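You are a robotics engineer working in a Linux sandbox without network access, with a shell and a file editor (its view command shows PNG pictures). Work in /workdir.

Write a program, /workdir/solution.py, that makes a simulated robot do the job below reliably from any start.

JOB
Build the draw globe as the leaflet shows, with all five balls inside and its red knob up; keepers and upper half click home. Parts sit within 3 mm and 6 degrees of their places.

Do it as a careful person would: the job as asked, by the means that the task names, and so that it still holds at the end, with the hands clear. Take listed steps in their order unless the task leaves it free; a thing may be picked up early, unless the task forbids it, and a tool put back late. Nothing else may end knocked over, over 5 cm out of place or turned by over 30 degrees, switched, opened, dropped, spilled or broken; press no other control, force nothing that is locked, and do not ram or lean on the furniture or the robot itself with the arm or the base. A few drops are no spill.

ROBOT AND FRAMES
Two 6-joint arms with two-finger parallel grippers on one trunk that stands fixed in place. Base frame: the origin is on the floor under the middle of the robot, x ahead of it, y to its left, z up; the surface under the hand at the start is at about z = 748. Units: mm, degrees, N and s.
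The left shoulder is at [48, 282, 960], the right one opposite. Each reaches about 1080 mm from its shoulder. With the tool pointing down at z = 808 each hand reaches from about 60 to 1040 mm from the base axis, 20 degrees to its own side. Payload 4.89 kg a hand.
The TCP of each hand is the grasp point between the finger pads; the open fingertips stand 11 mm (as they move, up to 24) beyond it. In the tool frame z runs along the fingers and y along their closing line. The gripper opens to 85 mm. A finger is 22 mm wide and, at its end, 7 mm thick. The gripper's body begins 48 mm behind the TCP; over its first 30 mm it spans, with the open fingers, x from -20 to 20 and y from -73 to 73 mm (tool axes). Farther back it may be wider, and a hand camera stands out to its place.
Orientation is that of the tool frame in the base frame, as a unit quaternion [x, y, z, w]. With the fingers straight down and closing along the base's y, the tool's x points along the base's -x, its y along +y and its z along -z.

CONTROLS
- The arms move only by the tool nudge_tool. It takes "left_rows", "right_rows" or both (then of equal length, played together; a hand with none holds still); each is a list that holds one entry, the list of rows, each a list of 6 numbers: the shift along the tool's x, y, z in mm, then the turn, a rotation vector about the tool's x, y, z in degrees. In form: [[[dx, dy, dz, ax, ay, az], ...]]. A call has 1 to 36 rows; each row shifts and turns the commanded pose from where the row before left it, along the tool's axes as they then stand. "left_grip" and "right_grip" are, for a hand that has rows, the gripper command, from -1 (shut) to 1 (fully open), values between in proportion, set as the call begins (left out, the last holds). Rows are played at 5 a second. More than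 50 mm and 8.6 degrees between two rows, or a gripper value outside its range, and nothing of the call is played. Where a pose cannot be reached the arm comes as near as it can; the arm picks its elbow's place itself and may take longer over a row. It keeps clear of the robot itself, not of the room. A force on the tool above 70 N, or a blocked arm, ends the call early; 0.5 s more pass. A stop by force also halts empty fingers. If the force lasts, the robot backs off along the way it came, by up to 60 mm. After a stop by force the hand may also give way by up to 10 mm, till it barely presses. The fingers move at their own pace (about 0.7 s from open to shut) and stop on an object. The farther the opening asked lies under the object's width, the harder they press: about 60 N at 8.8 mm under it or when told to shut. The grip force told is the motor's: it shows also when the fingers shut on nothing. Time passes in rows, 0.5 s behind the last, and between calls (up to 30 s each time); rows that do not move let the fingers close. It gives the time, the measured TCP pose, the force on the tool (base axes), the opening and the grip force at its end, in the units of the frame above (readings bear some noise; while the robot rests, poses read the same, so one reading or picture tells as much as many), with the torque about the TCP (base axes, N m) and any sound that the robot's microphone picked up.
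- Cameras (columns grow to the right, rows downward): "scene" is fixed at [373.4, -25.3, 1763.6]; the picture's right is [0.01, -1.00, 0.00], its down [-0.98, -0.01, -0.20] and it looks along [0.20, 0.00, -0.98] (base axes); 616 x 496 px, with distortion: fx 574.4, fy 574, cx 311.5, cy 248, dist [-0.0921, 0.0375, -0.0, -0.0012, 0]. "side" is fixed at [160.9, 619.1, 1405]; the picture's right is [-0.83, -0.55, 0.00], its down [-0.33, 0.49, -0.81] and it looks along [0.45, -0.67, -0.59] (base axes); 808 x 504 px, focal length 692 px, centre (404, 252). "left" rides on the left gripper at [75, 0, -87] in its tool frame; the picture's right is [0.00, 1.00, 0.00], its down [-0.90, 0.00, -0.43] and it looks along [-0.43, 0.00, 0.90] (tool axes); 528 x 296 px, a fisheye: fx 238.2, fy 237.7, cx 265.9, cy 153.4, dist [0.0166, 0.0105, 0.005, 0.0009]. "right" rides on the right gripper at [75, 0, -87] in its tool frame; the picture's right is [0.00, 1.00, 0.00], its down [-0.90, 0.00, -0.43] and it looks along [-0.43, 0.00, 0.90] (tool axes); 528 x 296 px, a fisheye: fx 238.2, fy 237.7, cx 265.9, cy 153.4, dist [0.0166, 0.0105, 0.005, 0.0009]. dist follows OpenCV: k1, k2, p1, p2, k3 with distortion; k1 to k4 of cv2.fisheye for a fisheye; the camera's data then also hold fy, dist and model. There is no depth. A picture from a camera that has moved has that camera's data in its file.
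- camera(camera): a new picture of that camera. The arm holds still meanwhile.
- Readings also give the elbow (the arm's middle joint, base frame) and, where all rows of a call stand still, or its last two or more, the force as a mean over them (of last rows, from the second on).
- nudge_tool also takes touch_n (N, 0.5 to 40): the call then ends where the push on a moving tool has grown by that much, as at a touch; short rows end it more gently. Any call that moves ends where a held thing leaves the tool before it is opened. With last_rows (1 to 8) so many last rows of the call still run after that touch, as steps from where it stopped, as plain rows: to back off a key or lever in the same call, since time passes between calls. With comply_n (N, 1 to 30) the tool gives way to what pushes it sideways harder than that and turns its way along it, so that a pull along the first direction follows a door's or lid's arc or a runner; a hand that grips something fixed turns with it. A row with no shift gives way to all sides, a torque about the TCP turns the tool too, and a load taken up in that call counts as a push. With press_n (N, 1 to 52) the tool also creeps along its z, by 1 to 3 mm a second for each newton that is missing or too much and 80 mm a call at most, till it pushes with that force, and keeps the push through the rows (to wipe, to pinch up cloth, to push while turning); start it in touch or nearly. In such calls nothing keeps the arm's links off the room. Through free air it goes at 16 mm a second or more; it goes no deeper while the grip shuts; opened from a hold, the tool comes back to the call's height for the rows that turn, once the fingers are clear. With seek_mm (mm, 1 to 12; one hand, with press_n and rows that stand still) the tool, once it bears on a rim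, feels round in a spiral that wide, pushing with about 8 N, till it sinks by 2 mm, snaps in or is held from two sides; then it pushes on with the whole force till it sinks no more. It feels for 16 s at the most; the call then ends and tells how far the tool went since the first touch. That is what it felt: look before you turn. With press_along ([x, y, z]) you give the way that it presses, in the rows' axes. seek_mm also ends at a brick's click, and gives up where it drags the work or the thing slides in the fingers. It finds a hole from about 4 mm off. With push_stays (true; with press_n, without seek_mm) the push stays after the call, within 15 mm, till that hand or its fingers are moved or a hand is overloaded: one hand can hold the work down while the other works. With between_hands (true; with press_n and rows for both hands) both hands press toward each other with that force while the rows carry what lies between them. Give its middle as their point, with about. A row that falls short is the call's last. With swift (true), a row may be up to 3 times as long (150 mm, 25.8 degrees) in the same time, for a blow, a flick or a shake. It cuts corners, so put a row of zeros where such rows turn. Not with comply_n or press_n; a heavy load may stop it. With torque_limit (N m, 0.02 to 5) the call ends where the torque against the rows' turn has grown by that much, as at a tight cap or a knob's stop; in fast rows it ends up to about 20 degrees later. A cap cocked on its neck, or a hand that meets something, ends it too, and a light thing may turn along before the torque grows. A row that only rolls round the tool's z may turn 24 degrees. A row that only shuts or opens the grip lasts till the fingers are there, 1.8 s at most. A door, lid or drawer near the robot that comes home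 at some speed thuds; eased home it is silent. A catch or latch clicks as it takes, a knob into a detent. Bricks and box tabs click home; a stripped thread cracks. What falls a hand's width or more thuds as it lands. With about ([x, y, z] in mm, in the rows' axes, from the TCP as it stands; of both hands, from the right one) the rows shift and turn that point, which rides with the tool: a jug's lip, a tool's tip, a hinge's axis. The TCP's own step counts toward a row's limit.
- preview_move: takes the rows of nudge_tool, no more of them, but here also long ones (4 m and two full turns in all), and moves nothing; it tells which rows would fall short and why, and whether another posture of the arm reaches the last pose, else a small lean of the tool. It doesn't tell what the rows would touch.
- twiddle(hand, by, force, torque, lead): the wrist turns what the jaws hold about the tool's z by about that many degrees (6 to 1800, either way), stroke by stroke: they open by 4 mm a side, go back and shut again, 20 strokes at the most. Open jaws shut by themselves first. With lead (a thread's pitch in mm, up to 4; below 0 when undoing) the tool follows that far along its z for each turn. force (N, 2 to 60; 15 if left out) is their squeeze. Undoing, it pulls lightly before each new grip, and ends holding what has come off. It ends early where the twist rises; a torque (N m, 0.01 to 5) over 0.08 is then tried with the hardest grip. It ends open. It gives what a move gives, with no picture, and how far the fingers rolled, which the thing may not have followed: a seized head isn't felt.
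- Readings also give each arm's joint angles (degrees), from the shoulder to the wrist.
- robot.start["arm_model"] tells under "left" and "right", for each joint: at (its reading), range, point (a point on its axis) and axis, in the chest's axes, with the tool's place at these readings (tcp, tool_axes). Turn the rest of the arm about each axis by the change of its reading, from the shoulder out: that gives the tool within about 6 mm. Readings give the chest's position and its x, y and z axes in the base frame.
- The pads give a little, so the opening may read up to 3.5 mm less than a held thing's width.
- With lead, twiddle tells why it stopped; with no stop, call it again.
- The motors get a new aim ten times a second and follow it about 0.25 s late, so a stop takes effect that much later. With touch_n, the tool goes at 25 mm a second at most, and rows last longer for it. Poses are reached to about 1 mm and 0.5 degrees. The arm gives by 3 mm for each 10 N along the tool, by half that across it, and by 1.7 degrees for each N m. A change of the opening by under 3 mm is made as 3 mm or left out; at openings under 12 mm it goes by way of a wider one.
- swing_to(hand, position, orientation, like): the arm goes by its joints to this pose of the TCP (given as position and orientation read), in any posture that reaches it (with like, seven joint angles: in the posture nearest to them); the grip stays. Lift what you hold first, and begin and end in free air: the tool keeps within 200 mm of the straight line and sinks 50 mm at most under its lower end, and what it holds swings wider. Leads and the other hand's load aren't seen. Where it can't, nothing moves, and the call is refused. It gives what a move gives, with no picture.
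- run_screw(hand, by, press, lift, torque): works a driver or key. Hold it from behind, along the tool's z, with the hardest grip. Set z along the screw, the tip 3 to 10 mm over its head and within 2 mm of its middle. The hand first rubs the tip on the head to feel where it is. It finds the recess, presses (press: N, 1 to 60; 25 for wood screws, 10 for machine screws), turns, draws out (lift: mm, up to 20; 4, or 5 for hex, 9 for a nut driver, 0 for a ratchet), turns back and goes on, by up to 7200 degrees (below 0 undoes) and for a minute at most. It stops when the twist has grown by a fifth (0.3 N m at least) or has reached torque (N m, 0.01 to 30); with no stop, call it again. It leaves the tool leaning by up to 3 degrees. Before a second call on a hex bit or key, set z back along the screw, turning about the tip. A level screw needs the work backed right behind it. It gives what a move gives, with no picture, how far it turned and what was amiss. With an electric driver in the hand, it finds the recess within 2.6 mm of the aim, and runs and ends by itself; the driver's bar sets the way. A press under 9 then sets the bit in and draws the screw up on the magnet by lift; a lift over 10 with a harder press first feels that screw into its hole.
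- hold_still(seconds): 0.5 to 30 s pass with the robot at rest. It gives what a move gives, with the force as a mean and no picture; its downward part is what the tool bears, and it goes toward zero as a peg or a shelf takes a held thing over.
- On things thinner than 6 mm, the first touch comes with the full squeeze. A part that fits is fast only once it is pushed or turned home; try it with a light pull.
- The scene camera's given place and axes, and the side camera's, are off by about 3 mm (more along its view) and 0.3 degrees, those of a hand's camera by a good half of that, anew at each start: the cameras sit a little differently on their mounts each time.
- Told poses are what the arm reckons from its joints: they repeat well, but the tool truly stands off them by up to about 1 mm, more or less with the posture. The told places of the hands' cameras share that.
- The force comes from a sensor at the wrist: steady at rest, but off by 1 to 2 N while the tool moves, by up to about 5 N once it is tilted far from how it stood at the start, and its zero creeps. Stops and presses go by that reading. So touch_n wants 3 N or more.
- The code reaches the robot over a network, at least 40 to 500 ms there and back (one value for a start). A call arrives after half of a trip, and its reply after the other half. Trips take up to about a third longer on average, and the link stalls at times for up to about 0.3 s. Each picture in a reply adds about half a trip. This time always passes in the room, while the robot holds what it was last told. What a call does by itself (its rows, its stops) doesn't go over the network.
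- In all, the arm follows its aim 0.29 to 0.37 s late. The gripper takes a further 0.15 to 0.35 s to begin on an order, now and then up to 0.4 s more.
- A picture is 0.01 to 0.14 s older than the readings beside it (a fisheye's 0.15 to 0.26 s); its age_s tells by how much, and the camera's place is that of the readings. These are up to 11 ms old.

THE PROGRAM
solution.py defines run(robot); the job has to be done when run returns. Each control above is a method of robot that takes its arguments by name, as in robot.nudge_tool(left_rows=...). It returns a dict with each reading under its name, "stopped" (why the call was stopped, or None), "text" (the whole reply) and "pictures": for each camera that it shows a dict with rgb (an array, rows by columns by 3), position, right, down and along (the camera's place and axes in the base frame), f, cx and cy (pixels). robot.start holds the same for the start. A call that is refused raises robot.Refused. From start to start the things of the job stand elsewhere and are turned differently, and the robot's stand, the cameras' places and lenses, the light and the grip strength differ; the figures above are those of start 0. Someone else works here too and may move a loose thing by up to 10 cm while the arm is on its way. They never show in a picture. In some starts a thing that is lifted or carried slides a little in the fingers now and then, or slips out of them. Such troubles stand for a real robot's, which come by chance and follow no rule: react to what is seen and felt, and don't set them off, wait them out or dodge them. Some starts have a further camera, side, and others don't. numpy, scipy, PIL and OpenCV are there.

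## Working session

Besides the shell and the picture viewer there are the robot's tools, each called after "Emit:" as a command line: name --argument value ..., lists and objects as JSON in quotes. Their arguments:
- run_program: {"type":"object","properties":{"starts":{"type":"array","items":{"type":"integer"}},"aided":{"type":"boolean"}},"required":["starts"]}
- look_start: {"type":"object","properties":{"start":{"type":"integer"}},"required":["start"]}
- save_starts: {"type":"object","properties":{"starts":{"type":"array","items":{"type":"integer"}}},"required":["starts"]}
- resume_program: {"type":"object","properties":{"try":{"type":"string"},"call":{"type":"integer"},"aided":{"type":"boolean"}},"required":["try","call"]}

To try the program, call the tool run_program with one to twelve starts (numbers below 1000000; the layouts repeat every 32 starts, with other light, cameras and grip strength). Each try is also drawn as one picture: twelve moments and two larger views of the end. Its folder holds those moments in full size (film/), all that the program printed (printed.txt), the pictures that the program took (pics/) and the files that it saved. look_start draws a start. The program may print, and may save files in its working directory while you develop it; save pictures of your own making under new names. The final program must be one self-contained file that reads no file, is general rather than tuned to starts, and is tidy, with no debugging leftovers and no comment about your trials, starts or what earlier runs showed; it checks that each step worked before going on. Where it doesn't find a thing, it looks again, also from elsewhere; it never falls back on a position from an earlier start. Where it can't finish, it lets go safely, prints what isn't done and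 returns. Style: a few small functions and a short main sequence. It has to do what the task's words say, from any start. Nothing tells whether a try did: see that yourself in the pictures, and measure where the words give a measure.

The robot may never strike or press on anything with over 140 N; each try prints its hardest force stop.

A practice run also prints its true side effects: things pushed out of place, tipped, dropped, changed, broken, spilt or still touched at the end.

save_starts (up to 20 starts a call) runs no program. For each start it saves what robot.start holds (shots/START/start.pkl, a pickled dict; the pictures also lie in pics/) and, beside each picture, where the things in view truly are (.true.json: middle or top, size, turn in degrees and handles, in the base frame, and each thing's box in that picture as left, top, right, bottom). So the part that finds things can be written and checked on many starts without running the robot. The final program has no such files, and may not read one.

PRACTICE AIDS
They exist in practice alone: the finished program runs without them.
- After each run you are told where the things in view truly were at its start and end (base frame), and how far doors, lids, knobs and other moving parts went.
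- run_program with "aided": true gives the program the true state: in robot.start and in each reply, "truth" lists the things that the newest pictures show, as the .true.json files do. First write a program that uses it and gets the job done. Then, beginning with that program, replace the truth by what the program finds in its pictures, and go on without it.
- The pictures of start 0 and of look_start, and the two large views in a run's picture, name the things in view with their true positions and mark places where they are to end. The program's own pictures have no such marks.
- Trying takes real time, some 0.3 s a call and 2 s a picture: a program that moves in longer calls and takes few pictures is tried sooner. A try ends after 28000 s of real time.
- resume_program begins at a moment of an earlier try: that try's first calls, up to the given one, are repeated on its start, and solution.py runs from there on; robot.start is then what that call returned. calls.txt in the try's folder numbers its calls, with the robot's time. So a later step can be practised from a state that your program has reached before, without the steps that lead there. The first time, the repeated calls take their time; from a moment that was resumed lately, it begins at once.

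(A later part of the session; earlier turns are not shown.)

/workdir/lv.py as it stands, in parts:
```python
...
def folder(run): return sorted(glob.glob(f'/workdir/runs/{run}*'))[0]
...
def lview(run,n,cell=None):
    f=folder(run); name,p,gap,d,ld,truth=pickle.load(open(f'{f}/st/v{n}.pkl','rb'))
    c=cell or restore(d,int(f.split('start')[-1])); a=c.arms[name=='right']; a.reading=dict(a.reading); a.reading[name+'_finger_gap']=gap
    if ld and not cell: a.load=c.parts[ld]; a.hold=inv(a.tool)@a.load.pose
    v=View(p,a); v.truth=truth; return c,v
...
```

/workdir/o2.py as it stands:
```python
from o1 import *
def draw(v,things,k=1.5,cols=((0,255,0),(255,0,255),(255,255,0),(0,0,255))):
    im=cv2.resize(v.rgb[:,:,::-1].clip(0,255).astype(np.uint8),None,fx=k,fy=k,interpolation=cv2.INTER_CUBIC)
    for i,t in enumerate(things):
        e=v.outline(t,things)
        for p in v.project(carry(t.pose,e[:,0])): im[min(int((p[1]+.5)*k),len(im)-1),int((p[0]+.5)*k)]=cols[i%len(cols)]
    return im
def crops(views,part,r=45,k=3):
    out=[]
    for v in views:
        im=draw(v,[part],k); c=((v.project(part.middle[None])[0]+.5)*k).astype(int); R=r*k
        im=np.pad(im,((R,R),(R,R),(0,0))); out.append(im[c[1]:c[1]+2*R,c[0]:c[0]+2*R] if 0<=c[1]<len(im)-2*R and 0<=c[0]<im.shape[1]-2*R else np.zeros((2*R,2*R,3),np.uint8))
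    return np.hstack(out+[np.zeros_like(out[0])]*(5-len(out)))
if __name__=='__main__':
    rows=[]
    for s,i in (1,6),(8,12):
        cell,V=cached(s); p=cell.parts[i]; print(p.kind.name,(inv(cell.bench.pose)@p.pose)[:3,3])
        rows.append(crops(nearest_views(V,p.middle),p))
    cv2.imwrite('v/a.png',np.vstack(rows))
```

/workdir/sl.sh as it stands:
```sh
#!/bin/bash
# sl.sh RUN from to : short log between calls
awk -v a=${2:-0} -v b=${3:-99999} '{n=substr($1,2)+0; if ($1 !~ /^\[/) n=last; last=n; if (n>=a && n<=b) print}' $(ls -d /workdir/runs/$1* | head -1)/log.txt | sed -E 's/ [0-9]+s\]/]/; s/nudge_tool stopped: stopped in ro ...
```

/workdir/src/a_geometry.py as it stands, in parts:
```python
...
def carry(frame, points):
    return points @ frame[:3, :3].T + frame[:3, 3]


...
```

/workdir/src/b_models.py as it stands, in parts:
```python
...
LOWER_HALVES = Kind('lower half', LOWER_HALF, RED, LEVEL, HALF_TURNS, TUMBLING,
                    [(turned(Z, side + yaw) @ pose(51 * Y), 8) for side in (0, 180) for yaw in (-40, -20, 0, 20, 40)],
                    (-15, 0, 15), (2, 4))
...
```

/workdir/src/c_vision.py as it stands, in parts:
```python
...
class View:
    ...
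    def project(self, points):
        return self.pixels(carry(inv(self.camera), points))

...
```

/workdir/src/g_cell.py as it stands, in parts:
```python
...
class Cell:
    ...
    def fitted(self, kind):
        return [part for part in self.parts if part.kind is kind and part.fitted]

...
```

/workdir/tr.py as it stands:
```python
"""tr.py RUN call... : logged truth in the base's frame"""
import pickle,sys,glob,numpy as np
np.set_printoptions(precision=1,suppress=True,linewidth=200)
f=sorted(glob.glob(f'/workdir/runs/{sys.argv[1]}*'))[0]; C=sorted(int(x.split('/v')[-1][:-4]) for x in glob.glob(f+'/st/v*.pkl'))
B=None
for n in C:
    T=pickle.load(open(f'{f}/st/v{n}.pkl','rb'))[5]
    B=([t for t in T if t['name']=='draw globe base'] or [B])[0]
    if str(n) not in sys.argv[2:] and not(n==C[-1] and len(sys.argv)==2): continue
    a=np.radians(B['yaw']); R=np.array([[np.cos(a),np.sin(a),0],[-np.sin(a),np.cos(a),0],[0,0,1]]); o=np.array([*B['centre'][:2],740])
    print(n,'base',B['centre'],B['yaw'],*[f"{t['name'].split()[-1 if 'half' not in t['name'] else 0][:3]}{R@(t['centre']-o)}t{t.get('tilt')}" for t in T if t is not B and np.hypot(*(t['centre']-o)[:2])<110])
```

Emit:
run_program --starts '[56,34,35,36,38,40,42,43,44,45,47,48]' --aided true

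```text
start 56: the program ran to its end; ended at 1122 s after 378 calls; force stops 0; side effects: none; picture: runs/020_start56/film.png
truly, at the start (base frame, mm): draw globe base middle [648.0, 128.0, 752.0], turned -89.0 degrees; forked upright middle [740.0, 189.0, 799.0], turned -34.0 degrees; forked upright middle [606.0, 451.0, 799.0], turned -103.0 degrees; lower globe half middle [705.0, 338.0, 779.0], turned -90.0 degrees; number ball middle [520.0, 129.0, 751.0], turned -168.0 degrees; number ball middle [449.0, 117.0, 747.0], turned 98.0 degrees; number ball middle [555.0, -61.0, 755.0], turned -108.0 degrees; number ball middle [503.0, -71.0, 755.0], turned -55.0 degrees; number ball middle [522.0, 189.0, 747.0], turned -24.0 degrees; hand wheel middle [540.0, 46.0, 761.0], turned 105.0 degrees; axle keeper middle [471.0, 217.0, 748.0], turned -109.0 degrees; axle keeper middle [563.0, 235.0, 750.0], turned -90.0 degrees; upper globe half middle [657.0, -57.0, 785.0], turned 71.0 degrees; drip catcher middle [580.0, -280.0, 761.0], turned -90.0 degrees; thumb nut middle [510.0, -280.0, 756.0], turned -90.0 degrees; batter funnel middle [705.0, -315.0, 800.0], turned -90.0 degrees
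truly, at the end (base frame, mm): draw globe base middle [649.0, 127.0, 752.0], turned -90.0 degrees; forked upright middle [649.0, 54.0, 805.0], turned -90.0 degrees; forked upright middle [649.0, 201.0, 805.0], turned -90.0 degrees; lower globe half middle [649.0, 129.0, 825.0], turned -90.0 degrees; number ball middle [651.0, 141.0, 813.0], turned 126.0 degrees; number ball middle [655.0, 117.0, 813.0], turned 21.0 degrees; number ball middle [640.0, 119.0, 813.0], turned -62.0 degrees; number ball middle [662.0, 131.0, 813.0], turned 114.0 degrees; number ball middle [637.0, 134.0, 813.0], turned 49.0 degrees; hand wheel middle [650.0, 34.0, 850.0], turned 90.0 degrees; axle keeper middle [649.0, 201.0, 867.0], turned 90.0 degrees; axle keeper middle [649.0, 54.0, 867.0], turned 90.0 degrees; upper globe half middle [649.0, 129.0, 888.0], turned 73.0 degrees; folded blue t-shirt middle [606.0, 608.0, 791.0], turned -90.0 degrees; bridge bar middle [510.0, -525.0, 754.0], turned -90.0 degrees; folded blue t-shirt middle [608.0, 615.0, 771.0], turned -89.0 degrees
The draw globe is built.

start 34: the program did not end by itself; ended at 64 s after 40 calls; force stops 0; side effects: none; picture: runs/020_start34/film.png
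truly, at the start (base frame, mm): draw globe base middle [690.0, -20.0, 752.0], turned -90.0 degrees; forked upright middle [601.0, 311.0, 799.0], turned -83.0 degrees; forked upright middle [502.0, -111.0, 799.0], turned -27.0 degrees; lower globe half middle [755.0, 188.0, 779.0], turned -90.0 degrees; number ball middle [547.0, -124.0, 747.0], turned 76.0 degrees; number ball middle [736.0, -330.0, 747.0], turned -144.0 degrees; number ball middle [618.0, 61.0, 747.0], turned -158.0 degrees; number ball middle [572.0, -210.0, 755.0], turned 37.0 degrees; number ball middle [790.0, -315.0, 755.0], turned 155.0 degrees; hand wheel middle [507.0, 70.0, 761.0], turned -127.0 degrees; axle keeper middle [807.0, -10.0, 748.0], turned -76.0 degrees; axle keeper middle [594.0, -87.0, 748.0], turned 12.0 degrees; upper globe half middle [724.0, -230.0, 785.0], turned 96.0 degrees; folded blue t-shirt middle [656.0, 458.0, 791.0], turned -90.0 degrees; folded blue t-shirt middle [658.0, 465.0, 771.0], turned -89.0 degrees; folded blue t-shirt middle [646.0, 459.0, 750.0], turned -91.0 degrees
truly, at the end (base frame, mm): draw globe base middle [690.0, -20.0, 752.0], turned -90.0 degrees; forked upright middle [601.0, 311.0, 799.0], turned -83.0 degrees; forked upright middle [502.0, -111.0, 799.0], turned -27.0 degrees; lower globe half middle [755.0, 188.0, 779.0], turned -90.0 degrees; number ball middle [547.0, -124.0, 747.0], turned 76.0 degrees; number ball middle [736.0, -330.0, 747.0], turned -144.0 degrees; number ball middle [618.0, 61.0, 747.0], turned -158.0 degrees; number ball middle [572.0, -210.0, 755.0], turned 37.0 degrees; number ball middle [790.0, -315.0, 755.0], turned 155.0 degrees; hand wheel middle [507.0, 70.0, 761.0], turned -127.0 degrees;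 axle keeper middle [807.0, -10.0, 748.0], turned -76.0 degrees; axle keeper middle [594.0, -87.0, 748.0], turned 12.0 degrees; upper globe half middle [724.0, -230.0, 785.0], turned 96.0 degrees; draw globe leaflet middle [942.0, -5.0, 873.0], turned -91.0 degrees; drip catcher middle [630.0, -430.0, 761.0], turned -90.0 degrees; thumb nut middle [560.0, -430.0, 756.0], turned -90.0 degrees

start 35: the program ran to its end; ended at 1053 s after 375 calls; force stops 0; side effects: none; picture: runs/020_start35/film.png
truly, at the start (base frame, mm): draw globe base middle [707.0, 14.0, 752.0], turned -8.0 degrees; forked upright middle [666.0, 366.0, 799.0], turned -96.0 degrees; forked upright middle [555.0, -38.0, 799.0], turned -163.0 degrees; lower globe half middle [755.0, 238.0, 779.0], turned -90.0 degrees; number ball middle [691.0, -273.0, 747.0], turned -33.0 degrees; number ball middle [597.0, -11.0, 747.0], turned -174.0 degrees; number ball middle [616.0, -207.0, 763.0], turned 179.0 degrees; number ball middle [521.0, 128.0, 747.0], turned 127.0 degrees; number ball middle [563.0, -219.0, 755.0], turned -9.0 degrees; hand wheel middle [503.0, -134.0, 761.0], turned -165.0 degrees; axle keeper middle [569.0, 362.0, 748.0], turned 70.0 degrees; axle keeper middle [507.0, 78.0, 748.0], turned -107.0 degrees; upper globe half middle [711.0, -187.0, 785.0], turned 176.0 degrees; batter funnel middle [755.0, -415.0, 800.0], turned -90.0 degrees; drip catcher middle [630.0, -380.0, 761.0], turned -90.0 degrees; thumb nut middle [560.0, -380.0, 756.0], turned -90.0 degrees
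truly, at the end (base frame, mm): draw globe base middle [708.0, 14.0, 752.0], turned -8.0 degrees; forked upright middle [635.0, 24.0, 805.0], turned 172.0 degrees; forked upright middle [780.0, 4.0, 805.0], turned 172.0 degrees; lower globe half middle [707.0, 14.0, 825.0], turned 172.0 degrees; number ball middle [693.0, 14.0, 813.0], turned 83.0 degrees; number ball middle [707.0, 15.0, 820.0], turned 120.0 degrees; number ball middle [701.0, 27.0, 813.0], turned -176.0 degrees; number ball middle [707.0, 1.0, 813.0], turned -165.0 degrees; number ball middle [720.0, 12.0, 813.0], turned -85.0 degrees; hand wheel middle [798.0, 2.0, 850.0], turned 173.0 degrees; axle keeper middle [635.0, 24.0, 867.0], turned 172.0 degrees; axle keeper middle [780.0, 4.0, 867.0], turned 172.0 degrees; upper globe half middle [707.0, 14.0, 888.0], turned 164.0 degrees; folded blue t-shirt middle [656.0, 508.0, 791.0], turned -90.0 degrees; bridge bar middle [560.0, -625.0, 754.0], turned -90.0 degrees; thumb nut middle [560.0, -455.0, 756.0], turned -90.0 degrees
The draw globe is built.

start 36: the program did not end by itself; ended at 66 s after 40 calls; force stops 0; side effects: none; picture: runs/020_start36/film.png
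truly, at the start (base frame, mm): draw globe base middle [723.0, 79.0, 752.0], turned -13.0 degrees; forked upright middle [561.0, 410.0, 799.0], turned -10.0 degrees; forked upright middle [669.0, 303.0, 807.0], turned 31.0 degrees; lower globe half middle [755.0, 288.0, 779.0], turned -90.0 degrees; number ball middle [604.0, -101.0, 755.0], turned -48.0 degrees; number ball middle [787.0, -233.0, 747.0], turned 150.0 degrees; number ball middle [667.0, -178.0, 755.0], turned 165.0 degrees; number ball middle [574.0, 117.0, 747.0], turned 162.0 degrees; number ball middle [527.0, -14.0, 747.0], turned 58.0 degrees; hand wheel middle [519.0, 136.0, 761.0], turned 134.0 degrees; axle keeper middle [610.0, 313.0, 756.0], turned 6.0 degrees; axle keeper middle [675.0, 207.0, 756.0], turned -71.0 degrees; upper globe half middle [746.0, -139.0, 785.0], turned -89.0 degrees; batter funnel middle [755.0, -365.0, 800.0], turned -90.0 degrees; drip catcher middle [630.0, -330.0, 761.0], turned -90.0 degrees; thumb nut middle [560.0, -330.0, 756.0], turned -90.0 degrees
truly, at the end (base frame, mm): draw globe base middle [723.0, 79.0, 752.0], turned -13.0 degrees; forked upright middle [561.0, 410.0, 799.0], turned -10.0 degrees; forked upright middle [669.0, 303.0, 807.0], turned 31.0 degrees; lower globe half middle [755.0, 288.0, 779.0], turned -90.0 degrees; number ball middle [604.0, -101.0, 755.0], turned -48.0 degrees; number ball middle [787.0, -233.0, 747.0], turned 150.0 degrees; number ball middle [667.0, -178.0, 755.0], turned 165.0 degrees; number ball middle [574.0, 117.0, 747.0], turned 162.0 degrees; number ball middle [527.0, -14.0, 747.0], turned 58.0 degrees; hand wheel middle [519.0, 136.0, 761.0], turned 134.0 degrees; axle keeper middle [610.0, 313.0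, 756.0], turned 6.0 degrees; axle keeper middle [675.0, 207.0, 756.0], turned -71.0 degrees; upper globe half middle [746.0, -139.0, 785.0], turned -89.0 degrees; draw globe leaflet middle [941.0, 80.0, 873.0], turned -90.0 degrees; drip catcher middle [630.0, -330.0, 761.0], turned -90.0 degrees; thumb nut middle [560.0, -330.0, 756.0], turned -90.0 degrees

start 38: the program ran to its end; ended at 1067 s after 391 calls; force stops 0; side effects: none; picture: runs/020_start38/film.png
truly, at the start (base frame, mm): draw globe base middle [710.0, 77.0, 752.0], turned -87.0 degrees; forked upright middle [802.0, 111.0, 799.0], turned -180.0 degrees; forked upright middle [617.0, 165.0, 799.0], turned 169.0 degrees; lower globe half middle [755.0, 288.0, 779.0], turned -90.0 degrees; number ball middle [578.0, 193.0, 747.0], turned -138.0 degrees; number ball middle [498.0, 92.0, 747.0], turned -167.0 degrees; number ball middle [531.0, -106.0, 755.0], turned -4.0 degrees; number ball middle [800.0, 59.0, 747.0], turned 156.0 degrees; number ball middle [588.0, -35.0, 747.0], turned 90.0 degrees; hand wheel middle [516.0, 166.0, 761.0], turned 17.0 degrees; axle keeper middle [598.0, 262.0, 756.0], turned 26.0 degrees; axle keeper middle [536.0, 366.0, 756.0], turned 65.0 degrees; upper globe half middle [637.0, -163.0, 785.0], turned 154.0 degrees; batter funnel middle [755.0, -365.0, 800.0], turned -90.0 degrees; drip catcher middle [630.0, -330.0, 761.0], turned -90.0 degrees; folded blue t-shirt middle [656.0, 558.0, 791.0], turned -90.0 degrees
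truly, at the end (base frame, mm): draw globe base middle [710.0, 77.0, 752.0], turned -88.0 degrees; forked upright middle [714.0, 4.0, 805.0], turned -87.0 degrees; forked upright middle [708.0, 150.0, 805.0], turned -88.0 degrees; lower globe half middle [711.0, 79.0, 825.0], turned -87.0 degrees; number ball middle [700.0, 73.0, 813.0], turned -74.0 degrees; number ball middle [713.0, 65.0, 813.0], turned 141.0 degrees; number ball middle [712.0, 80.0, 813.0], turned -84.0 degrees; number ball middle [720.0, 93.0, 815.0], turned -99.0 degrees; number ball middle [707.0, 71.0, 826.0], turned -30.0 degrees; hand wheel middle [715.0, -15.0, 850.0], turned -88.0 degrees; axle keeper middle [708.0, 150.0, 867.0], turned 92.0 degrees; axle keeper middle [714.0, 4.0, 867.0], turned -89.0 degrees; upper globe half middle [709.0, 79.0, 888.0], turned -171.0 degrees; folded blue t-shirt middle [656.0, 558.0, 791.0], turned -90.0 degrees; bridge bar middle [560.0, -575.0, 754.0], turned -90.0 degrees; folded blue t-shirt middle [658.0, 565.0, 771.0], turned -89.0 degrees
The draw globe is built.

start 40: the program ran to its end; ended at 954 s after 357 calls; force stops 0; side effects: none; picture: runs/020_start40/film.png
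truly, at the start (base frame, mm): draw globe base middle [690.0, 30.0, 752.0], turned -90.0 degrees; forked upright middle [654.0, 187.0, 807.0], turned 34.0 degrees; forked upright middle [594.0, 105.0, 799.0], turned 130.0 degrees; lower globe half middle [755.0, 238.0, 779.0], turned -90.0 degrees; number ball middle [588.0, -62.0, 747.0], turned -112.0 degrees; number ball middle [539.0, 113.0, 747.0], turned 35.0 degrees; number ball middle [497.0, -295.0, 747.0], turned 155.0 degrees; number ball middle [806.0, -16.0, 747.0], turned 38.0 degrees; number ball middle [506.0, -252.0, 747.0], turned 122.0 degrees; hand wheel middle [803.0, -49.0, 761.0], turned 87.0 degrees; axle keeper middle [507.0, -36.0, 748.0], turned 47.0 degrees; axle keeper middle [556.0, -73.0, 750.0], turned 62.0 degrees; upper globe half middle [720.0, -210.0, 785.0], turned 129.0 degrees; batter funnel middle [755.0, -415.0, 800.0], turned -90.0 degrees; drip catcher middle [630.0, -380.0, 761.0], turned -90.0 degrees; thumb nut middle [560.0, -380.0, 756.0], turned -90.0 degrees
truly, at the end (base frame, mm): draw globe base middle [690.0, 31.0, 752.0], turned -90.0 degrees; forked upright middle [690.0, 104.0, 805.0], turned 90.0 degrees; forked upright middle [690.0, -43.0, 805.0], turned 90.0 degrees; lower globe half middle [691.0, 32.0, 825.0], turned -90.0 degrees; number ball middle [680.0, 27.0, 813.0], turned -91.0 degrees; number ball middle [698.0, 44.0, 813.0], turned 155.0 degrees; number ball middle [693.0, 20.0, 813.0], turned -148.0 degrees; number ball middle [683.0, 42.0, 813.0], turned -16.0 degrees; number ball middle [704.0, 30.0, 813.0], turned -161.0 degrees; hand wheel middle [690.0, -63.0, 850.0], turned -90.0 degrees; axle keeper middle [690.0, -43.0, 867.0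], turned -90.0 degrees; axle keeper middle [690.0, 104.0, 867.0], turned 89.0 degrees; upper globe half middle [690.0, 32.0, 888.0], turned 122.0 degrees; folded blue t-shirt middle [656.0, 508.0, 791.0], turned -90.0 degrees; bridge bar middle [560.0, -625.0, 754.0], turned -90.0 degrees; thumb nut middle [560.0, -455.0, 756.0], turned -90.0 degrees
The draw globe is built.

start 42: the program ran to its end; ended at 1114 s after 399 calls; force stops 0; side effects: none; picture: runs/020_start42/film.png
truly, at the start (base frame, mm): draw globe base middle [708.0, -41.0, 752.0], turned 2.0 degrees; forked upright middle [594.0, 81.0, 807.0], turned -8.0 degrees; forked upright middle [570.0, 12.0, 799.0], turned -169.0 degrees; lower globe half middle [755.0, 138.0, 779.0], turned -90.0 degrees; number ball middle [847.0, -325.0, 747.0], turned 176.0 degrees; number ball middle [517.0, -332.0, 747.0], turned 140.0 degrees; number ball middle [532.0, -198.0, 755.0], turned 159.0 degrees; number ball middle [509.0, -239.0, 747.0], turned 63.0 degrees; number ball middle [618.0, -138.0, 747.0], turned 12.0 degrees; hand wheel middle [558.0, -143.0, 761.0], turned -19.0 degrees; axle keeper middle [519.0, 5.0, 748.0], turned 55.0 degrees; axle keeper middle [589.0, 245.0, 748.0], turned 41.0 degrees; upper globe half middle [728.0, -205.0, 785.0], turned -164.0 degrees; batter funnel middle [755.0, -515.0, 800.0], turned -90.0 degrees; drip catcher middle [630.0, -480.0, 761.0], turned -90.0 degrees; thumb nut middle [560.0, -480.0, 756.0], turned -90.0 degrees
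truly, at the end (base frame, mm): draw globe base middle [707.0, -41.0, 752.0], turned 2.0 degrees; forked upright middle [634.0, -44.0, 805.0], turned 2.0 degrees; forked upright middle [781.0, -38.0, 805.0], turned -178.0 degrees; lower globe half middle [708.0, -41.0, 825.0], turned 2.0 degrees; number ball middle [705.0, -54.0, 813.0], turned 97.0 degrees; number ball middle [719.0, -48.0, 813.0], turned 113.0 degrees; number ball middle [714.0, -29.0, 813.0], turned 125.0 degrees; number ball middle [694.0, -42.0, 813.0], turned -64.0 degrees; number ball middle [708.0, -40.0, 819.0], turned -29.0 degrees; hand wheel middle [800.0, -37.0, 850.0], turned 2.0 degrees; axle keeper middle [634.0, -44.0, 867.0], turned -178.0 degrees; axle keeper middle [781.0, -38.0, 867.0], turned -178.0 degrees; upper globe half middle [708.0, -40.0, 888.0], turned -172.0 degrees; thumb nut middle [560.0, -555.0, 756.0], turned -90.0 degrees; thumb nut middle [560.0, -480.0, 756.0], turned -90.0 degrees; folded blue t-shirt middle [656.0, 408.0, 791.0], turned -90.0 degrees
keeper: it was moved
The draw globe is built.

start 43: the program ran to its end; ended at 1191 s after 433 calls; force stops 0; side effects: none; picture: runs/020_start43/film.png
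truly, at the start (base frame, mm): draw globe base middle [686.0, 27.0, 752.0], turned -92.0 degrees; forked upright middle [511.0, 243.0, 799.0], turned -74.0 degrees; forked upright middle [586.0, 194.0, 807.0], turned -176.0 degrees; lower globe half middle [755.0, 238.0, 779.0], turned -90.0 degrees; number ball middle [783.0, -279.0, 747.0], turned 30.0 degrees; number ball middle [536.0, -204.0, 755.0], turned -35.0 degrees; number ball middle [776.0, -64.0, 747.0], turned -134.0 degrees; number ball middle [800.0, 112.0, 747.0], turned 169.0 degrees; number ball middle [568.0, -19.0, 747.0], turned -179.0 degrees; hand wheel middle [513.0, 105.0, 761.0], turned -138.0 degrees; axle keeper middle [635.0, 373.0, 748.0], turned 58.0 degrees; axle keeper middle [676.0, 241.0, 756.0], turned -33.0 degrees; upper globe half middle [674.0, -199.0, 786.0], turned 97.0 degrees; batter funnel middle [755.0, -415.0, 800.0], turned -90.0 degrees; drip catcher middle [630.0, -380.0, 761.0], turned -90.0 degrees; thumb nut middle [560.0, -380.0, 756.0], turned -90.0 degrees
truly, at the end (base frame, mm): draw globe base middle [686.0, 27.0, 752.0], turned -92.0 degrees; forked upright middle [689.0, 100.0, 805.0], turned -92.0 degrees; forked upright middle [684.0, -46.0, 805.0], turned -92.0 degrees; lower globe half middle [686.0, 28.0, 825.0], turned -92.0 degrees; number ball middle [699.0, 28.0, 813.0], turned 79.0 degrees; number ball middle [690.0, 40.0, 813.0], turned -27.0 degrees; number ball middle [685.0, 22.0, 813.0], turned -140.0 degrees; number ball middle [673.0, 30.0, 813.0], turned 175.0 degrees; number ball middle [691.0, 9.0, 817.0], turned -144.0 degrees; hand wheel middle [683.0, -64.0, 850.0], turned 88.0 degrees; axle keeper middle [689.0, 100.0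, 867.0], turned 89.0 degrees; axle keeper middle [684.0, -46.0, 867.0], turned 88.0 degrees; upper globe half middle [687.0, 28.0, 888.0], turned 125.0 degrees; folded blue t-shirt middle [656.0, 508.0, 791.0], turned -90.0 degrees; bridge bar middle [560.0, -625.0, 754.0], turned -90.0 degrees; thumb nut middle [560.0, -455.0, 756.0], turned -90.0 degrees
keeper: it slid in the fingers
ball: it was moved
ball: it was moved
The draw globe is built.

start 44: the program ran to its end; ended at 988 s after 360 calls; force stops 0; side effects: none; picture: runs/020_start44/film.png
truly, at the start (base frame, mm): draw globe base middle [640.0, 30.0, 752.0], turned -90.0 degrees; forked upright middle [529.0, 109.0, 799.0], turned 58.0 degrees; forked upright middle [453.0, -35.0, 799.0], turned 100.0 degrees; lower globe half middle [705.0, 238.0, 779.0], turned -90.0 degrees; number ball middle [532.0, -220.0, 755.0], turned 66.0 degrees; number ball middle [526.0, -11.0, 747.0], turned -168.0 degrees; number ball middle [451.0, -273.0, 747.0], turned 34.0 degrees; number ball middle [505.0, -21.0, 747.0], turned -41.0 degrees; number ball middle [740.0, 12.0, 747.0], turned 52.0 degrees; hand wheel middle [749.0, 99.0, 761.0], turned -179.0 degrees; axle keeper middle [531.0, 355.0, 748.0], turned 59.0 degrees; axle keeper middle [461.0, 97.0, 748.0], turned -142.0 degrees; upper globe half middle [706.0, -158.0, 785.0], turned -165.0 degrees; batter funnel middle [705.0, -415.0, 800.0], turned -90.0 degrees; folded blue t-shirt middle [606.0, 508.0, 791.0], turned -90.0 degrees; drip catcher middle [580.0, -380.0, 761.0], turned -90.0 degrees
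truly, at the end (base frame, mm): draw globe base middle [640.0, 30.0, 752.0], turned -90.0 degrees; forked upright middle [641.0, 103.0, 805.0], turned 90.0 degrees; forked upright middle [640.0, -43.0, 805.0], turned 90.0 degrees; lower globe half middle [641.0, 32.0, 825.0], turned -90.0 degrees; number ball middle [630.0, 25.0, 813.0], turned 80.0 degrees; number ball middle [631.0, 40.0, 813.0], turned -2.0 degrees; number ball middle [645.0, 45.0, 813.0], turned -164.0 degrees; number ball middle [645.0, 30.0, 813.0], turned 148.0 degrees; number ball middle [641.0, 15.0, 815.0], turned 103.0 degrees; hand wheel middle [640.0, -62.0, 850.0], turned 90.0 degrees; axle keeper middle [641.0, 103.0, 867.0], turned 90.0 degrees; axle keeper middle [640.0, -43.0, 867.0], turned 89.0 degrees; upper globe half middle [640.0, 32.0, 888.0], turned -83.0 degrees; folded blue t-shirt middle [606.0, 508.0, 791.0], turned -90.0 degrees; bridge bar middle [510.0, -625.0, 754.0], turned -90.0 degrees; folded blue t-shirt middle [608.0, 515.0, 771.0], turned -89.0 degrees
keeper: it was moved
The draw globe is built.

start 45: the program crashed; ended at 611 s after 189 calls; force stops 0; side effects: none; picture: runs/020_start45/film.png
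truly, at the start (base frame, mm): draw globe base middle [690.0, 130.0, 752.0], turned -90.0 degrees; forked upright middle [579.0, 412.0, 807.0], turned -40.0 degrees; forked upright middle [542.0, 301.0, 807.0], turned 163.0 degrees; lower globe half middle [755.0, 338.0, 779.0], turned -90.0 degrees; number ball middle [581.0, -82.0, 755.0], turned -114.0 degrees; number ball middle [608.0, 218.0, 747.0], turned -45.0 degrees; number ball middle [518.0, 75.0, 747.0], turned 177.0 degrees; number ball middle [600.0, -14.0, 755.0], turned 5.0 degrees; number ball middle [731.0, -163.0, 755.0], turned -30.0 degrees; hand wheel middle [568.0, 66.0, 761.0], turned 4.0 degrees; axle keeper middle [659.0, 358.0, 756.0], turned 147.0 degrees; axle keeper middle [610.0, 106.0, 748.0], turned 172.0 degrees; upper globe half middle [715.0, -76.0, 785.0], turned -3.0 degrees; batter funnel middle [755.0, -315.0, 800.0], turned -90.0 degrees; drip catcher middle [630.0, -280.0, 761.0], turned -90.0 degrees; thumb nut middle [560.0, -280.0, 756.0], turned -90.0 degrees
truly, at the end (base frame, mm): draw globe base middle [690.0, 130.0, 752.0], turned -90.0 degrees; forked upright middle [691.0, 203.0, 805.0], turned -90.0 degrees; forked upright middle [690.0, 57.0, 805.0], turned 90.0 degrees; lower globe half middle [690.0, 129.0, 825.0], turned -90.0 degrees; number ball middle [581.0, -82.0, 755.0], turned -114.0 degrees; number ball middle [608.0, 218.0, 747.0], turned -45.0 degrees; number ball middle [518.0, 75.0, 747.0], turned 177.0 degrees; number ball middle [600.0, -14.0, 755.0], turned 5.0 degrees; number ball middle [731.0, -163.0, 755.0], turned -30.0 degrees; hand wheel middle [559.0, 70.0, 762.0], turned 106.0 degrees; axle keeper middle [691.0, 203.0, 867.0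], turned 90.0 degrees; axle keeper middle [582.0, 92.0, 753.0], turned -108.0 degrees; upper globe half middle [715.0, -76.0, 785.0], turned -3.0 degrees; draw globe leaflet middle [942.0, 167.0, 873.0], turned -89.0 degrees; bridge bar middle [560.0, -525.0, 754.0], turned -90.0 degrees; thumb nut middle [560.0, -280.0, 756.0], turned -90.0 degrees
keeper: it slipped out of the fingers
Traceback (most recent call last):
  File "solution.py", line 1716, in run
    try: _run(Proxy(robot))
         ~~~~^^^^^^^^^^^^^^
  File "solution.py", line 1633, in run
    build(cell)
    ~~~~~^^^^^^
  File "solution.py", line 1602, in build
    if cell.lacking(kind) and not repeat(cell, kind.name, cell.lacking(kind) + 8, fit_one, kind):
                                  ~~~~~~^^^^^^^^^^^^^^^^^^^^^^^^^^^^^^^^^^^^^^^^^^^^^^^^^^^^^^^^
  File "solution.py", line 1585, in repeat
    if step(cell, *arguments):
       ~~~~^^^^^^^^^^^^^^^^^^
  File "solution.py", line 1676, in g
    out = f(*a, **k)
  File "solution.py", line 1519, in fit_one
    elif grasp := fetch(cell, cell.loose(kind), *seats_for(cell, kind)):
                  ~~~~~^^^^^^^^^^^^^^^^^^^^^^^^^^^^^^^^^^^^^^^^^^^^^^^^
  File "solution.py", line 1400, in fetch
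    pick_up(cell, grasp, views if grasp.arm is arm else inspect(cell, grasp.arm, part))
    ~~~~~~~^^^^^^^^^^^^^^^^^^^^^^^^^^^^^^^^^^^^^^^^^^^^^^^^^^^^^^^^^^^^^^^^^^^^^^^^^^^^
  File "solution.py", line 1675, in g
    b = before(*a, **k) if before else None
        ~~~~~~^^^^^^^^^
  File "solution.py", line 1689, in _pick
    def _pick(cell, g, views): LOG(f'  pick {g.arm.name} cost {g.cost:.1f} tilt {tl(g.part.pose@g.grip):.0f}/{tl(g.seat@g.grip):.0f} w {g.width} at', (inv(cell.bench.pose) @ g.part.pose)[:3, 3], 'up', g.part.pose[2, :3])
                                                                                    ~~~~~~~~~~~^~~~~~~
ValueError: matmul: Input operand 1 does not have enough dimensions (has 0, gufunc core with signature (n?,k),(k,m?)->(n?,m?) requires 1)

start 47: the program ran to its end; ended at 1090 s after 382 calls; force stops 0; side effects: none; picture: runs/020_start47/film.png
truly, at the start (base frame, mm): draw globe base middle [640.0, 80.0, 752.0], turned -90.0 degrees; forked upright middle [546.0, 390.0, 799.0], turned 145.0 degrees; forked upright middle [475.0, 151.0, 799.0], turned 78.0 degrees; lower globe half middle [640.0, 278.0, 780.0], turned 11.0 degrees; number ball middle [502.0, 231.0, 755.0], turned -7.0 degrees; number ball middle [547.0, 41.0, 747.0], turned 94.0 degrees; number ball middle [515.0, -247.0, 747.0], turned 67.0 degrees; number ball middle [492.0, -150.0, 755.0], turned -25.0 degrees; number ball middle [719.0, -19.0, 747.0], turned 109.0 degrees; hand wheel middle [742.0, 46.0, 761.0], turned 99.0 degrees; axle keeper middle [462.0, 345.0, 748.0], turned 171.0 degrees; axle keeper middle [716.0, 392.0, 748.0], turned 56.0 degrees; upper globe half middle [664.0, -139.0, 785.0], turned 110.0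 degrees; batter funnel middle [705.0, -365.0, 800.0], turned -90.0 degrees; drip catcher middle [580.0, -330.0, 761.0], turned -90.0 degrees; thumb nut middle [510.0, -330.0, 756.0], turned -90.0 degrees
truly, at the end (base frame, mm): draw globe base middle [640.0, 80.0, 752.0], turned -90.0 degrees; forked upright middle [641.0, 153.0, 805.0], turned 90.0 degrees; forked upright middle [640.0, 7.0, 805.0], turned 90.0 degrees; lower globe half middle [640.0, 82.0, 825.0], turned -90.0 degrees; number ball middle [640.0, 68.0, 813.0], turned -106.0 degrees; number ball middle [654.0, 81.0, 813.0], turned -33.0 degrees; number ball middle [627.0, 78.0, 813.0], turned 30.0 degrees; number ball middle [635.0, 94.0, 813.0], turned -27.0 degrees; number ball middle [641.0, 82.0, 819.0], turned 61.0 degrees; hand wheel middle [641.0, -11.0, 850.0], turned 90.0 degrees; axle keeper middle [641.0, 153.0, 867.0], turned 90.0 degrees; axle keeper middle [640.0, 7.0, 867.0], turned -90.0 degrees; upper globe half middle [642.0, 82.0, 888.0], turned 96.0 degrees; folded blue t-shirt middle [606.0, 558.0, 791.0], turned -90.0 degrees; folded blue t-shirt middle [608.0, 565.0, 771.0], turned -89.0 degrees; bridge bar middle [510.0, -575.0, 754.0], turned -90.0 degrees
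The draw globe is built.

start 48: the program did not end by itself; ended at 67 s after 40 calls; force stops 0; side effects: none; picture: runs/020_start48/film.png
truly, at the start (base frame, mm): draw globe base middle [667.0, -26.0, 752.0], turned -90.0 degrees; forked upright middle [839.0, -108.0, 799.0], turned -167.0 degrees; forked upright middle [871.0, 52.0, 799.0], turned 92.0 degrees; lower globe half middle [645.0, -238.0, 779.0], turned 90.0 degrees; number ball middle [814.0, 288.0, 747.0], turned -82.0 degrees; number ball middle [758.0, 45.0, 747.0], turned 71.0 degrees; number ball middle [826.0, 32.0, 747.0], turned 51.0 degrees; number ball middle [912.0, -75.0, 747.0], turned -165.0 degrees; number ball middle [590.0, 275.0, 747.0], turned -38.0 degrees; hand wheel middle [898.0, 2.0, 761.0], turned -145.0 degrees; axle keeper middle [782.0, 1.0, 748.0], turned -45.0 degrees; axle keeper middle [784.0, -60.0, 748.0], turned 22.0 degrees; upper globe half middle [685.0, 202.0, 785.0], turned 1.0 degrees; batter funnel middle [645.0, 415.0, 800.0], turned 90.0 degrees; drip catcher middle [770.0, 380.0, 761.0], turned 90.0 degrees; draw globe leaflet middle [461.0, 6.0, 873.0], turned 90.0 degrees
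truly, at the end (base frame, mm): draw globe base middle [667.0, -26.0, 752.0], turned -90.0 degrees; forked upright middle [839.0, -108.0, 799.0], turned -167.0 degrees; forked upright middle [871.0, 52.0, 799.0], turned 92.0 degrees; lower globe half middle [645.0, -238.0, 779.0], turned 90.0 degrees; number ball middle [814.0, 288.0, 747.0], turned -82.0 degrees; number ball middle [758.0, 45.0, 747.0], turned 71.0 degrees; number ball middle [826.0, 32.0, 747.0], turned 51.0 degrees; number ball middle [912.0, -75.0, 747.0], turned -165.0 degrees; number ball middle [590.0, 275.0, 747.0], turned -38.0 degrees; hand wheel middle [898.0, 2.0, 761.0], turned -145.0 degrees; axle keeper middle [782.0, 1.0, 748.0], turned -45.0 degrees; axle keeper middle [784.0, -60.0, 748.0], turned 22.0 degrees; upper globe half middle [685.0, 202.0, 785.0], turned 1.0 degrees; batter dispenser leaflet middle [459.0, 625.0, 873.0], turned 90.0 degrees; draw globe leaflet middle [461.0, 6.0, 873.0], turned 90.0 degrees; batter funnel middle [645.0, 415.0, 800.0], turned 90.0 degrees
```

```bash
cd /workdir; for s in 34 36 48; do echo "-- $s"; cat runs/020_start$s/log.txt | cut -c1-200; cat runs/020_start$s/printed.txt; done; grep -h END runs/020*/log.txt; free -m; cat /sys/fs/cgroup/memory.max /sys/fs/cgroup/memory.events 2>/dev/null; dmesg 2>/dev/null | tail -3
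```

```text
-- 34
[40 64s]   calib [ 2.3  2.1 -2.4 -0.1  0.2 -0.1  1.2 -1.0  0.9] [ 0.2  0.4  1.5  0.0  0.1 -0.0 -0.1 -0.3 -0.2] err[ 1.2 -0.5  0.0] tilt 0/0 yaw -90/-90.0
-- 36
[40 66s]   calib [ 1.0  2.4  0.7 -0.1 -0.1  0.2 -0.1  1.6  0.8] [-0.1 -0.1  0.7  0.0  0.2 -0.1 -0.5 -0.4 -0.2] err[-1.4  0.8  0.0] tilt 0/0 yaw -13/-13.0
-- 48
[40 67s]   calib [-0.5  1.4  0.5 -0.1 -0.1 -0.1 -0.7 -0.4  1.7] [-0.6  0.6  2.7 -0.1  0.1 -0.1 -2.1  0.8 -0.1] err[-1.0  0.4  0.0] tilt 0/0 yaw -90/-90.0
[375 1053s] END real 1484s cpu 139s rss 458
[391 1067s] END real 1572s cpu 173s rss 457
[357 954s] END real 1633s cpu 230s rss 457
[399 1114s] END real 1695s cpu 215s rss 458
[433 1191s] END real 1620s cpu 174s rss 458
[360 988s] END real 1422s cpu 139s rss 454
[382 1090s] END real 1537s cpu 156s rss 457
[378 1122s] END real 1678s cpu 222s rss 453
               total        used        free      shared  buff/cache   available
Mem:            3984         306        3741          13         121        3678
Swap:              0           0           0
```

```bash
cd /workdir; for s in 56 35 38 40 42 43 44 47; do echo "$s balls: $(grep '  balls ' runs/020_start$s/log.txt | awk '{print $4}' | tr '\n' ' ') $(grep -E 'TROUBLE|NOT IN|== lead|roll' runs/020_start$s/log.txt | sed -E 's/ in \[.*//; s/ +/ /g' | tr '\n' ';')"; done; W=170 ./sl.sh 020_start45 140 200
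```

```text
56 balls: 6.69 6.05 6.16 7.00 7.34  [320 943s] roll (np.float64(6.933465300878199), array([-10.0, -0.0, -0.0]));
35 balls: 6.76 7.10 7.03 6.81 6.91  [359 991s] == lead hand wheel [-6.8 0.9 0.0];
38 balls: 6.56 6.21 6.15 7.08 6.73  
40 balls: 6.64 6.18 7.00 7.19 6.67  
42 balls: 6.63 7.59 7.12 6.86 7.47  [124 313s] !! TROUBLE it was moved;[229 671s] NOT IN;[247 720s] == lead lower half [ 2.6 0.1 -0.0];
43 balls: 6.74 6.13 6.61 6.67 7.97  [178 497s] !! TROUBLE it slid in the fingers;[236 677s] NOT IN;[287 824s] !! TROUBLE it was moved;[298 851s] !! TROUBLE it was moved;[416 1136s] == lead upper half [-0.1 -1.7 0.0];
44 balls: 6.62 6.52 6.67 7.26 7.86  [126 307s] !! TROUBLE it was moved;
47 balls: 6.76 7.08 6.79 7.13 6.86  
[142] like relocate keeper 0.91 err[3.0 4.1 -0.0] tilt 90/90 yaw -15/-135.0
[142] pick left cost 6.2 tilt 45/46 w 34.0 at [-1.0 251.5 16.0] up [-1.0 -0.0 0.0]
[145] there True keeper edge 0.66 err[3.0 4.1 -0.0] tilt 90/90 yaw -2/-135.0
[150] held gap 34.1
[152] sighted 0.64 [0.2 -0.1 -0.1] err[0.2 1.5 0.4] tilt 1/1 yaw -90/90.0
[154] touch
[154] short 2.0 F [-0.9 2.0 1.8]
[155] press 15 moved [0.2 0.4 -0.5] clicked False
[156] | heard: snap
[156] press 25 moved [0.4 0.6 -1.1] clicked True
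[162] like check_globe base 1.05 err[0.7 0.5 0.0] tilt 0/0 yaw -90/-90.0
[162] globe low[0.7 0.1] upr[0.1 0.1] upr[-0.5 0.2] kee[-0.1 0.1] base moved [-0.1 0.6 -0.2]
[162] == keeper (real 1004s cpu 117s)
[168] like relocate keeper 1.07 err[1.4 -0.3 0.0] tilt 90/90 yaw 172/172.0
[168] pick left cost 6.0 tilt 15/15 w 34.0 at [-75.4 -24.8 8.0] up [-1.0 0.0 -0.0]
[171] there True keeper edge 0.60 err[1.5 -0.4 0.0] tilt 90/90 yaw 154/172.0
[176] held gap 34.1
[177] nudge_tool stopped: stopped in row 12 (left hand): the held thing left the tool
[177] !! TROUBLE it slipped out of the fingers in ['fetch', 'lay_down', 'go', 'play']
[177] == keeper (real 1101s cpu 130s)
[183] like inspect hand wheel 0.24 err[9.4 -2.8 -0.4] tilt 61/8 yaw 5/106.0
[183] like relocate hand wheel 0.28 err[9.1 -4.1 0.1] tilt 61/8 yaw 8/106.0
[183] like relocate keeper 0.01 err[20.6 -14.4 -8.0] tilt 4/168 yaw -17/-108.0
[189] like relocate keeper 1.00 err[0.2 1.1 -0.5] tilt 168/168 yaw 73/-108.0
[189] Traceback (most recent call last):
 File "solution.py", line 1716, in run
 try: _run(Proxy(robot))
 ~~~~^^^^^^^^^^^^^^
 File "solution.py", line 1633, in run
 build(cell)
 ~~~~~^^^^^^
 File "solution.py", line 1602, in build
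 if cell.lacking(kind) and not repeat(cell, kind.name, cell.lacking(kind) + 8, fit_one, kind):
 ~~~~~~^^^^^^^^^^^^^^^^^^^^^^^^^^^^^^^^^^^^^^^^^^^^^^^^^^^^^^^^
 File "solution.py", line 1585, in repeat
 if step(cell, *arguments):
 ~~~~^^^^^^^^^^^^^^^^^^
 File "solution.py", line 1676, in g
 out = f(*a, **k)
 File "solution.py", line 1519, in fit_one
 elif grasp := fetch(cell, cell.loose(kind), *seats_for(cell, kind)):
 ~~~~~^^^^^^^^^^^^^^^^^^^^^^^^^^^^^^^^^^^^^^^^^^^^^^^^
 File "solution.py", line 1400, in fetch
 pick_up(cell, grasp, views if grasp.arm is arm else inspect(cell, grasp.arm, part))
 ~~~~~~~^^^^^^^^^^^^^^^^^^^^^^^^^^^^^^^^^^^^^^^^^^^^^^^^^^^^^^^^^^^^^^^^^^^^^^^^^^^^
 File "solution.py", line 1675, in g
 b = before(*a, **k) if before else None
 ~~~~~~^^^^^^^^^
 File "solution.py", line 1689, in _pick
 def _pick(cell, g, views): LOG(f' pick {g.arm.name} cost {g.cost:.1f} tilt {tl(g.part.pose@g.grip):.0f}/{tl(g.seat@g.grip):.0f} w {g.width} at', (inv(cell.bench.pose) @ 
 ~~~~~~~~~~~^~~~~~~
ValueError: matmul: Input operand 1 does not have enough dimensions (has 0, gufunc core with signature (n?,k),(k,m?)->(n?,m?) requires 1)
```

```bash
cd /workdir; grep '  balls ' runs/020_start38/log.txt | cut -c1-40; python - <<'E'
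from lv import *
ims=[]
for run in '020_start38','020_start43':
    ns=[int(l[1:].split()[0]) for l in open(folder(run)+'/log.txt') if '  balls ' in l]
    row=[]
    for n in ns:
        c,v=lview(run,n); p=v.project(carry(c.fitted(LOWER_HALVES)[0].pose,-35*Z)[None])[0].astype(int)
        row.append(cv2.resize(v.rgb[p[1]-44:p[1]+44,p[0]-44:p[0]+44,::-1].astype(np.uint8),None,fx=3,fy=3,interpolation=cv2.INTER_CUBIC))
    ims.append(np.hstack(row))
row=[]
for n in 171,185,187,189:
    c,v=lview('020_start45',n); p=v.project(np.array([[575,85,753.]]))[0].astype(int); im=np.pad(v.rgb,((60,60),(60,60),(0,0)))
    row.append(cv2.resize(im[p[1]+5:p[1]+115,p[0]+5:p[0]+115,::-1].astype(np.uint8),None,fx=3,fy=3,interpolation=cv2.INTER_CUBIC))
ims.append(np.hstack(row)); cv2.imwrite('v/a.png',np.vstack(ims))
E
```

```text
[267 762s]     balls 6.56
[290 818s]     balls 6.21
[313 871s]     balls 6.15
[342 947s]     balls 7.08
[364 993s]     balls 6.73
```

View /workdir/v/a.png

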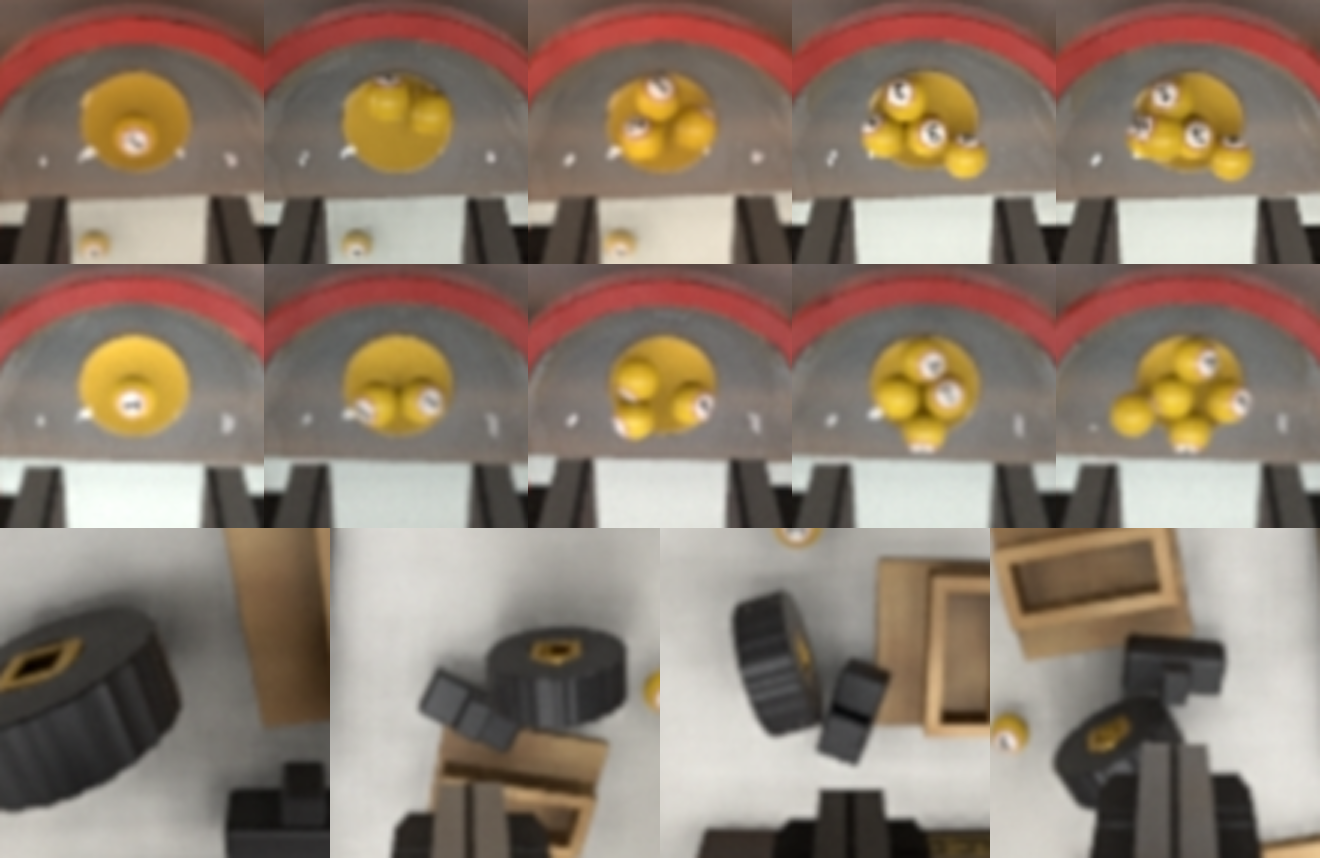

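```bash
cd /workdir; W=150 ./sl.sh 020_start42 218 250 | grep -v "like "; python tr.py 020_start42 224 231 233 235; W=150 ./sl.sh 020_start43 170 183 | grep -v "like "; W=150 ./sl.sh 020_start43 226 256 | grep -v "like ";  python tr.py 020_start43 231 240 242; W=150 ./sl.sh 020_start43 280 300;
```

```text
[220] there True hand wheel edge 0.66 err[-0.9 0.8 0.6] tilt 90/0 yaw -19/-19.0
[225] held gap 42.4
[227] sighted 0.48 [0.2 0.2 -0.5] err[-0.7 1.4 0.6] tilt 90/1 yaw 2/2.0
[229] touch
[229] short 9.0 F [1.9 -0.5 0.4]
[229] NOT IN
[234] globe low[-2.6 -0.2] upr[1.0 0.3] upr[-0.3 -0.1] kee[-1.9 0.3] kee[1.1 0.0] base moved [-1.9 -0.0 -0.2]
[236] sighted 0.41 [0.1 0.5 -0.5] err[-0.4 1.2 0.1] tilt 90/1 yaw 3/3.0
[238] short -4.0 F [4.8 -1.0 3.8]
[240] touch
[247] globe low[-2.6 -0.2] upr[-0.6 -0.2] upr[-0.5 0.1] han[-2.3 -0.2] kee[-1.1 0.4] kee[-0.2 -0.5] base moved [0.5 0.2 0.2]
[247] == lead lower half [2.6 0.1 -0.0]
[250] sighted 0.66 [0.2 0.2 0.0] 
224 base [708.0, -41.0, 752.0] 2.0 upr[-72.1  -0.5  65. ]t0 upr[74.1  0.4 65. ]t0 low[ 2.  -0.1 85. ]t0 kee[-73.1  -0.5 127. ]t0 kee[ 74.1   0.4 127. ]t0
[171] there True keeper edge 0.69 err[2.2 0.9 -0.0] tilt 90/90 yaw 35/-135.0
[176] held gap 34.0
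[178] !! TROUBLE it slid in the fingers in ['repeat', 'g', 'fit_one', 'insert']
[182] touch
[182] short -0.2 F [-0.3 0.0 -1.5]
[227] there True hand wheel edge 0.63 err[-1.0 -1.7 0.5] tilt 85/0 yaw 42/-138.0
[232] held gap 43.3
[234] sighted 0.40 [0.6 -0.1 -0.3] err[-1.4 -1.4 0.7] tilt 90/1 yaw -92/88.0
[236] touch
[236] short 8.6 F [0.5 -0.1 -0.6]
[236] NOT IN
[241] globe low[-1.5 0.1] upr[0.7 0.4] upr[0.7 -0.1] kee[0.3 0.6] kee[1.5 1.1] base moved [-0.5 0.6 0.1]
[243] sighted 0.43 [-0.1 -0.2 -0.4] err[-0.3 -1.6 -0.4] tilt 90/0 yaw -92/88.0
[245] short -4.0 F [0.1 -1.7 -0.3]
[247] touch
[254] globe low[-1.6 0.3] upr[0.6 0.4] upr[0.6 -0.0] han[-0.8 -0.3] kee[0.1 0.6] kee[1.0 0.4] base moved [-0.3 -0.4 -0.1]
[254] == ball (real 1261s cpu 143s)
231 base [686.0, 27.0, 752.0] -92.0 upr[-73.   -0.5  65. ]t0 upr[73.   0.5 65. ]t0 low[ 0.  0. 85.]t0 kee[-73.   -0.5 127. ]t0 kee[ 73.    0.5 127. ]t0
[284] like relocate ball 0.75 err[-1.3 -5.3 0.5] tilt 0/0 yaw -176/-35.0
[284] pick right cost 0.2 tilt 0/0 w 15 at [-156.3 -234.9 15.5] up [-0.0 -0.0 1.0]
[287] there False ball edge 0.24 err[-4.2 -2.5 0.5] tilt 0/0 yaw -0/-35.0
[287] !! TROUBLE it was moved in ['fit_one', 'fetch', 'g', 'pick_up']
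[289] == ball (real 1331s cpu 149s)
[295] like relocate ball 0.88 err[-4.4 -2.6 0.5] tilt 0/0 yaw -0/-35.0
[295] pick right cost 0.2 tilt 0/0 w 15 at [-156.1 -235.6 15.5] up [-0.0 -0.0 1.0]
[298] there False ball edge 0.22 err[-4.2 -2.7 0.5] tilt 0/0 yaw -0/-35.0
[298] !! TROUBLE it was moved in ['fit_one', 'fetch', 'g', 'pick_up']
[300] == ball (real 1349s cpu 151s)
```

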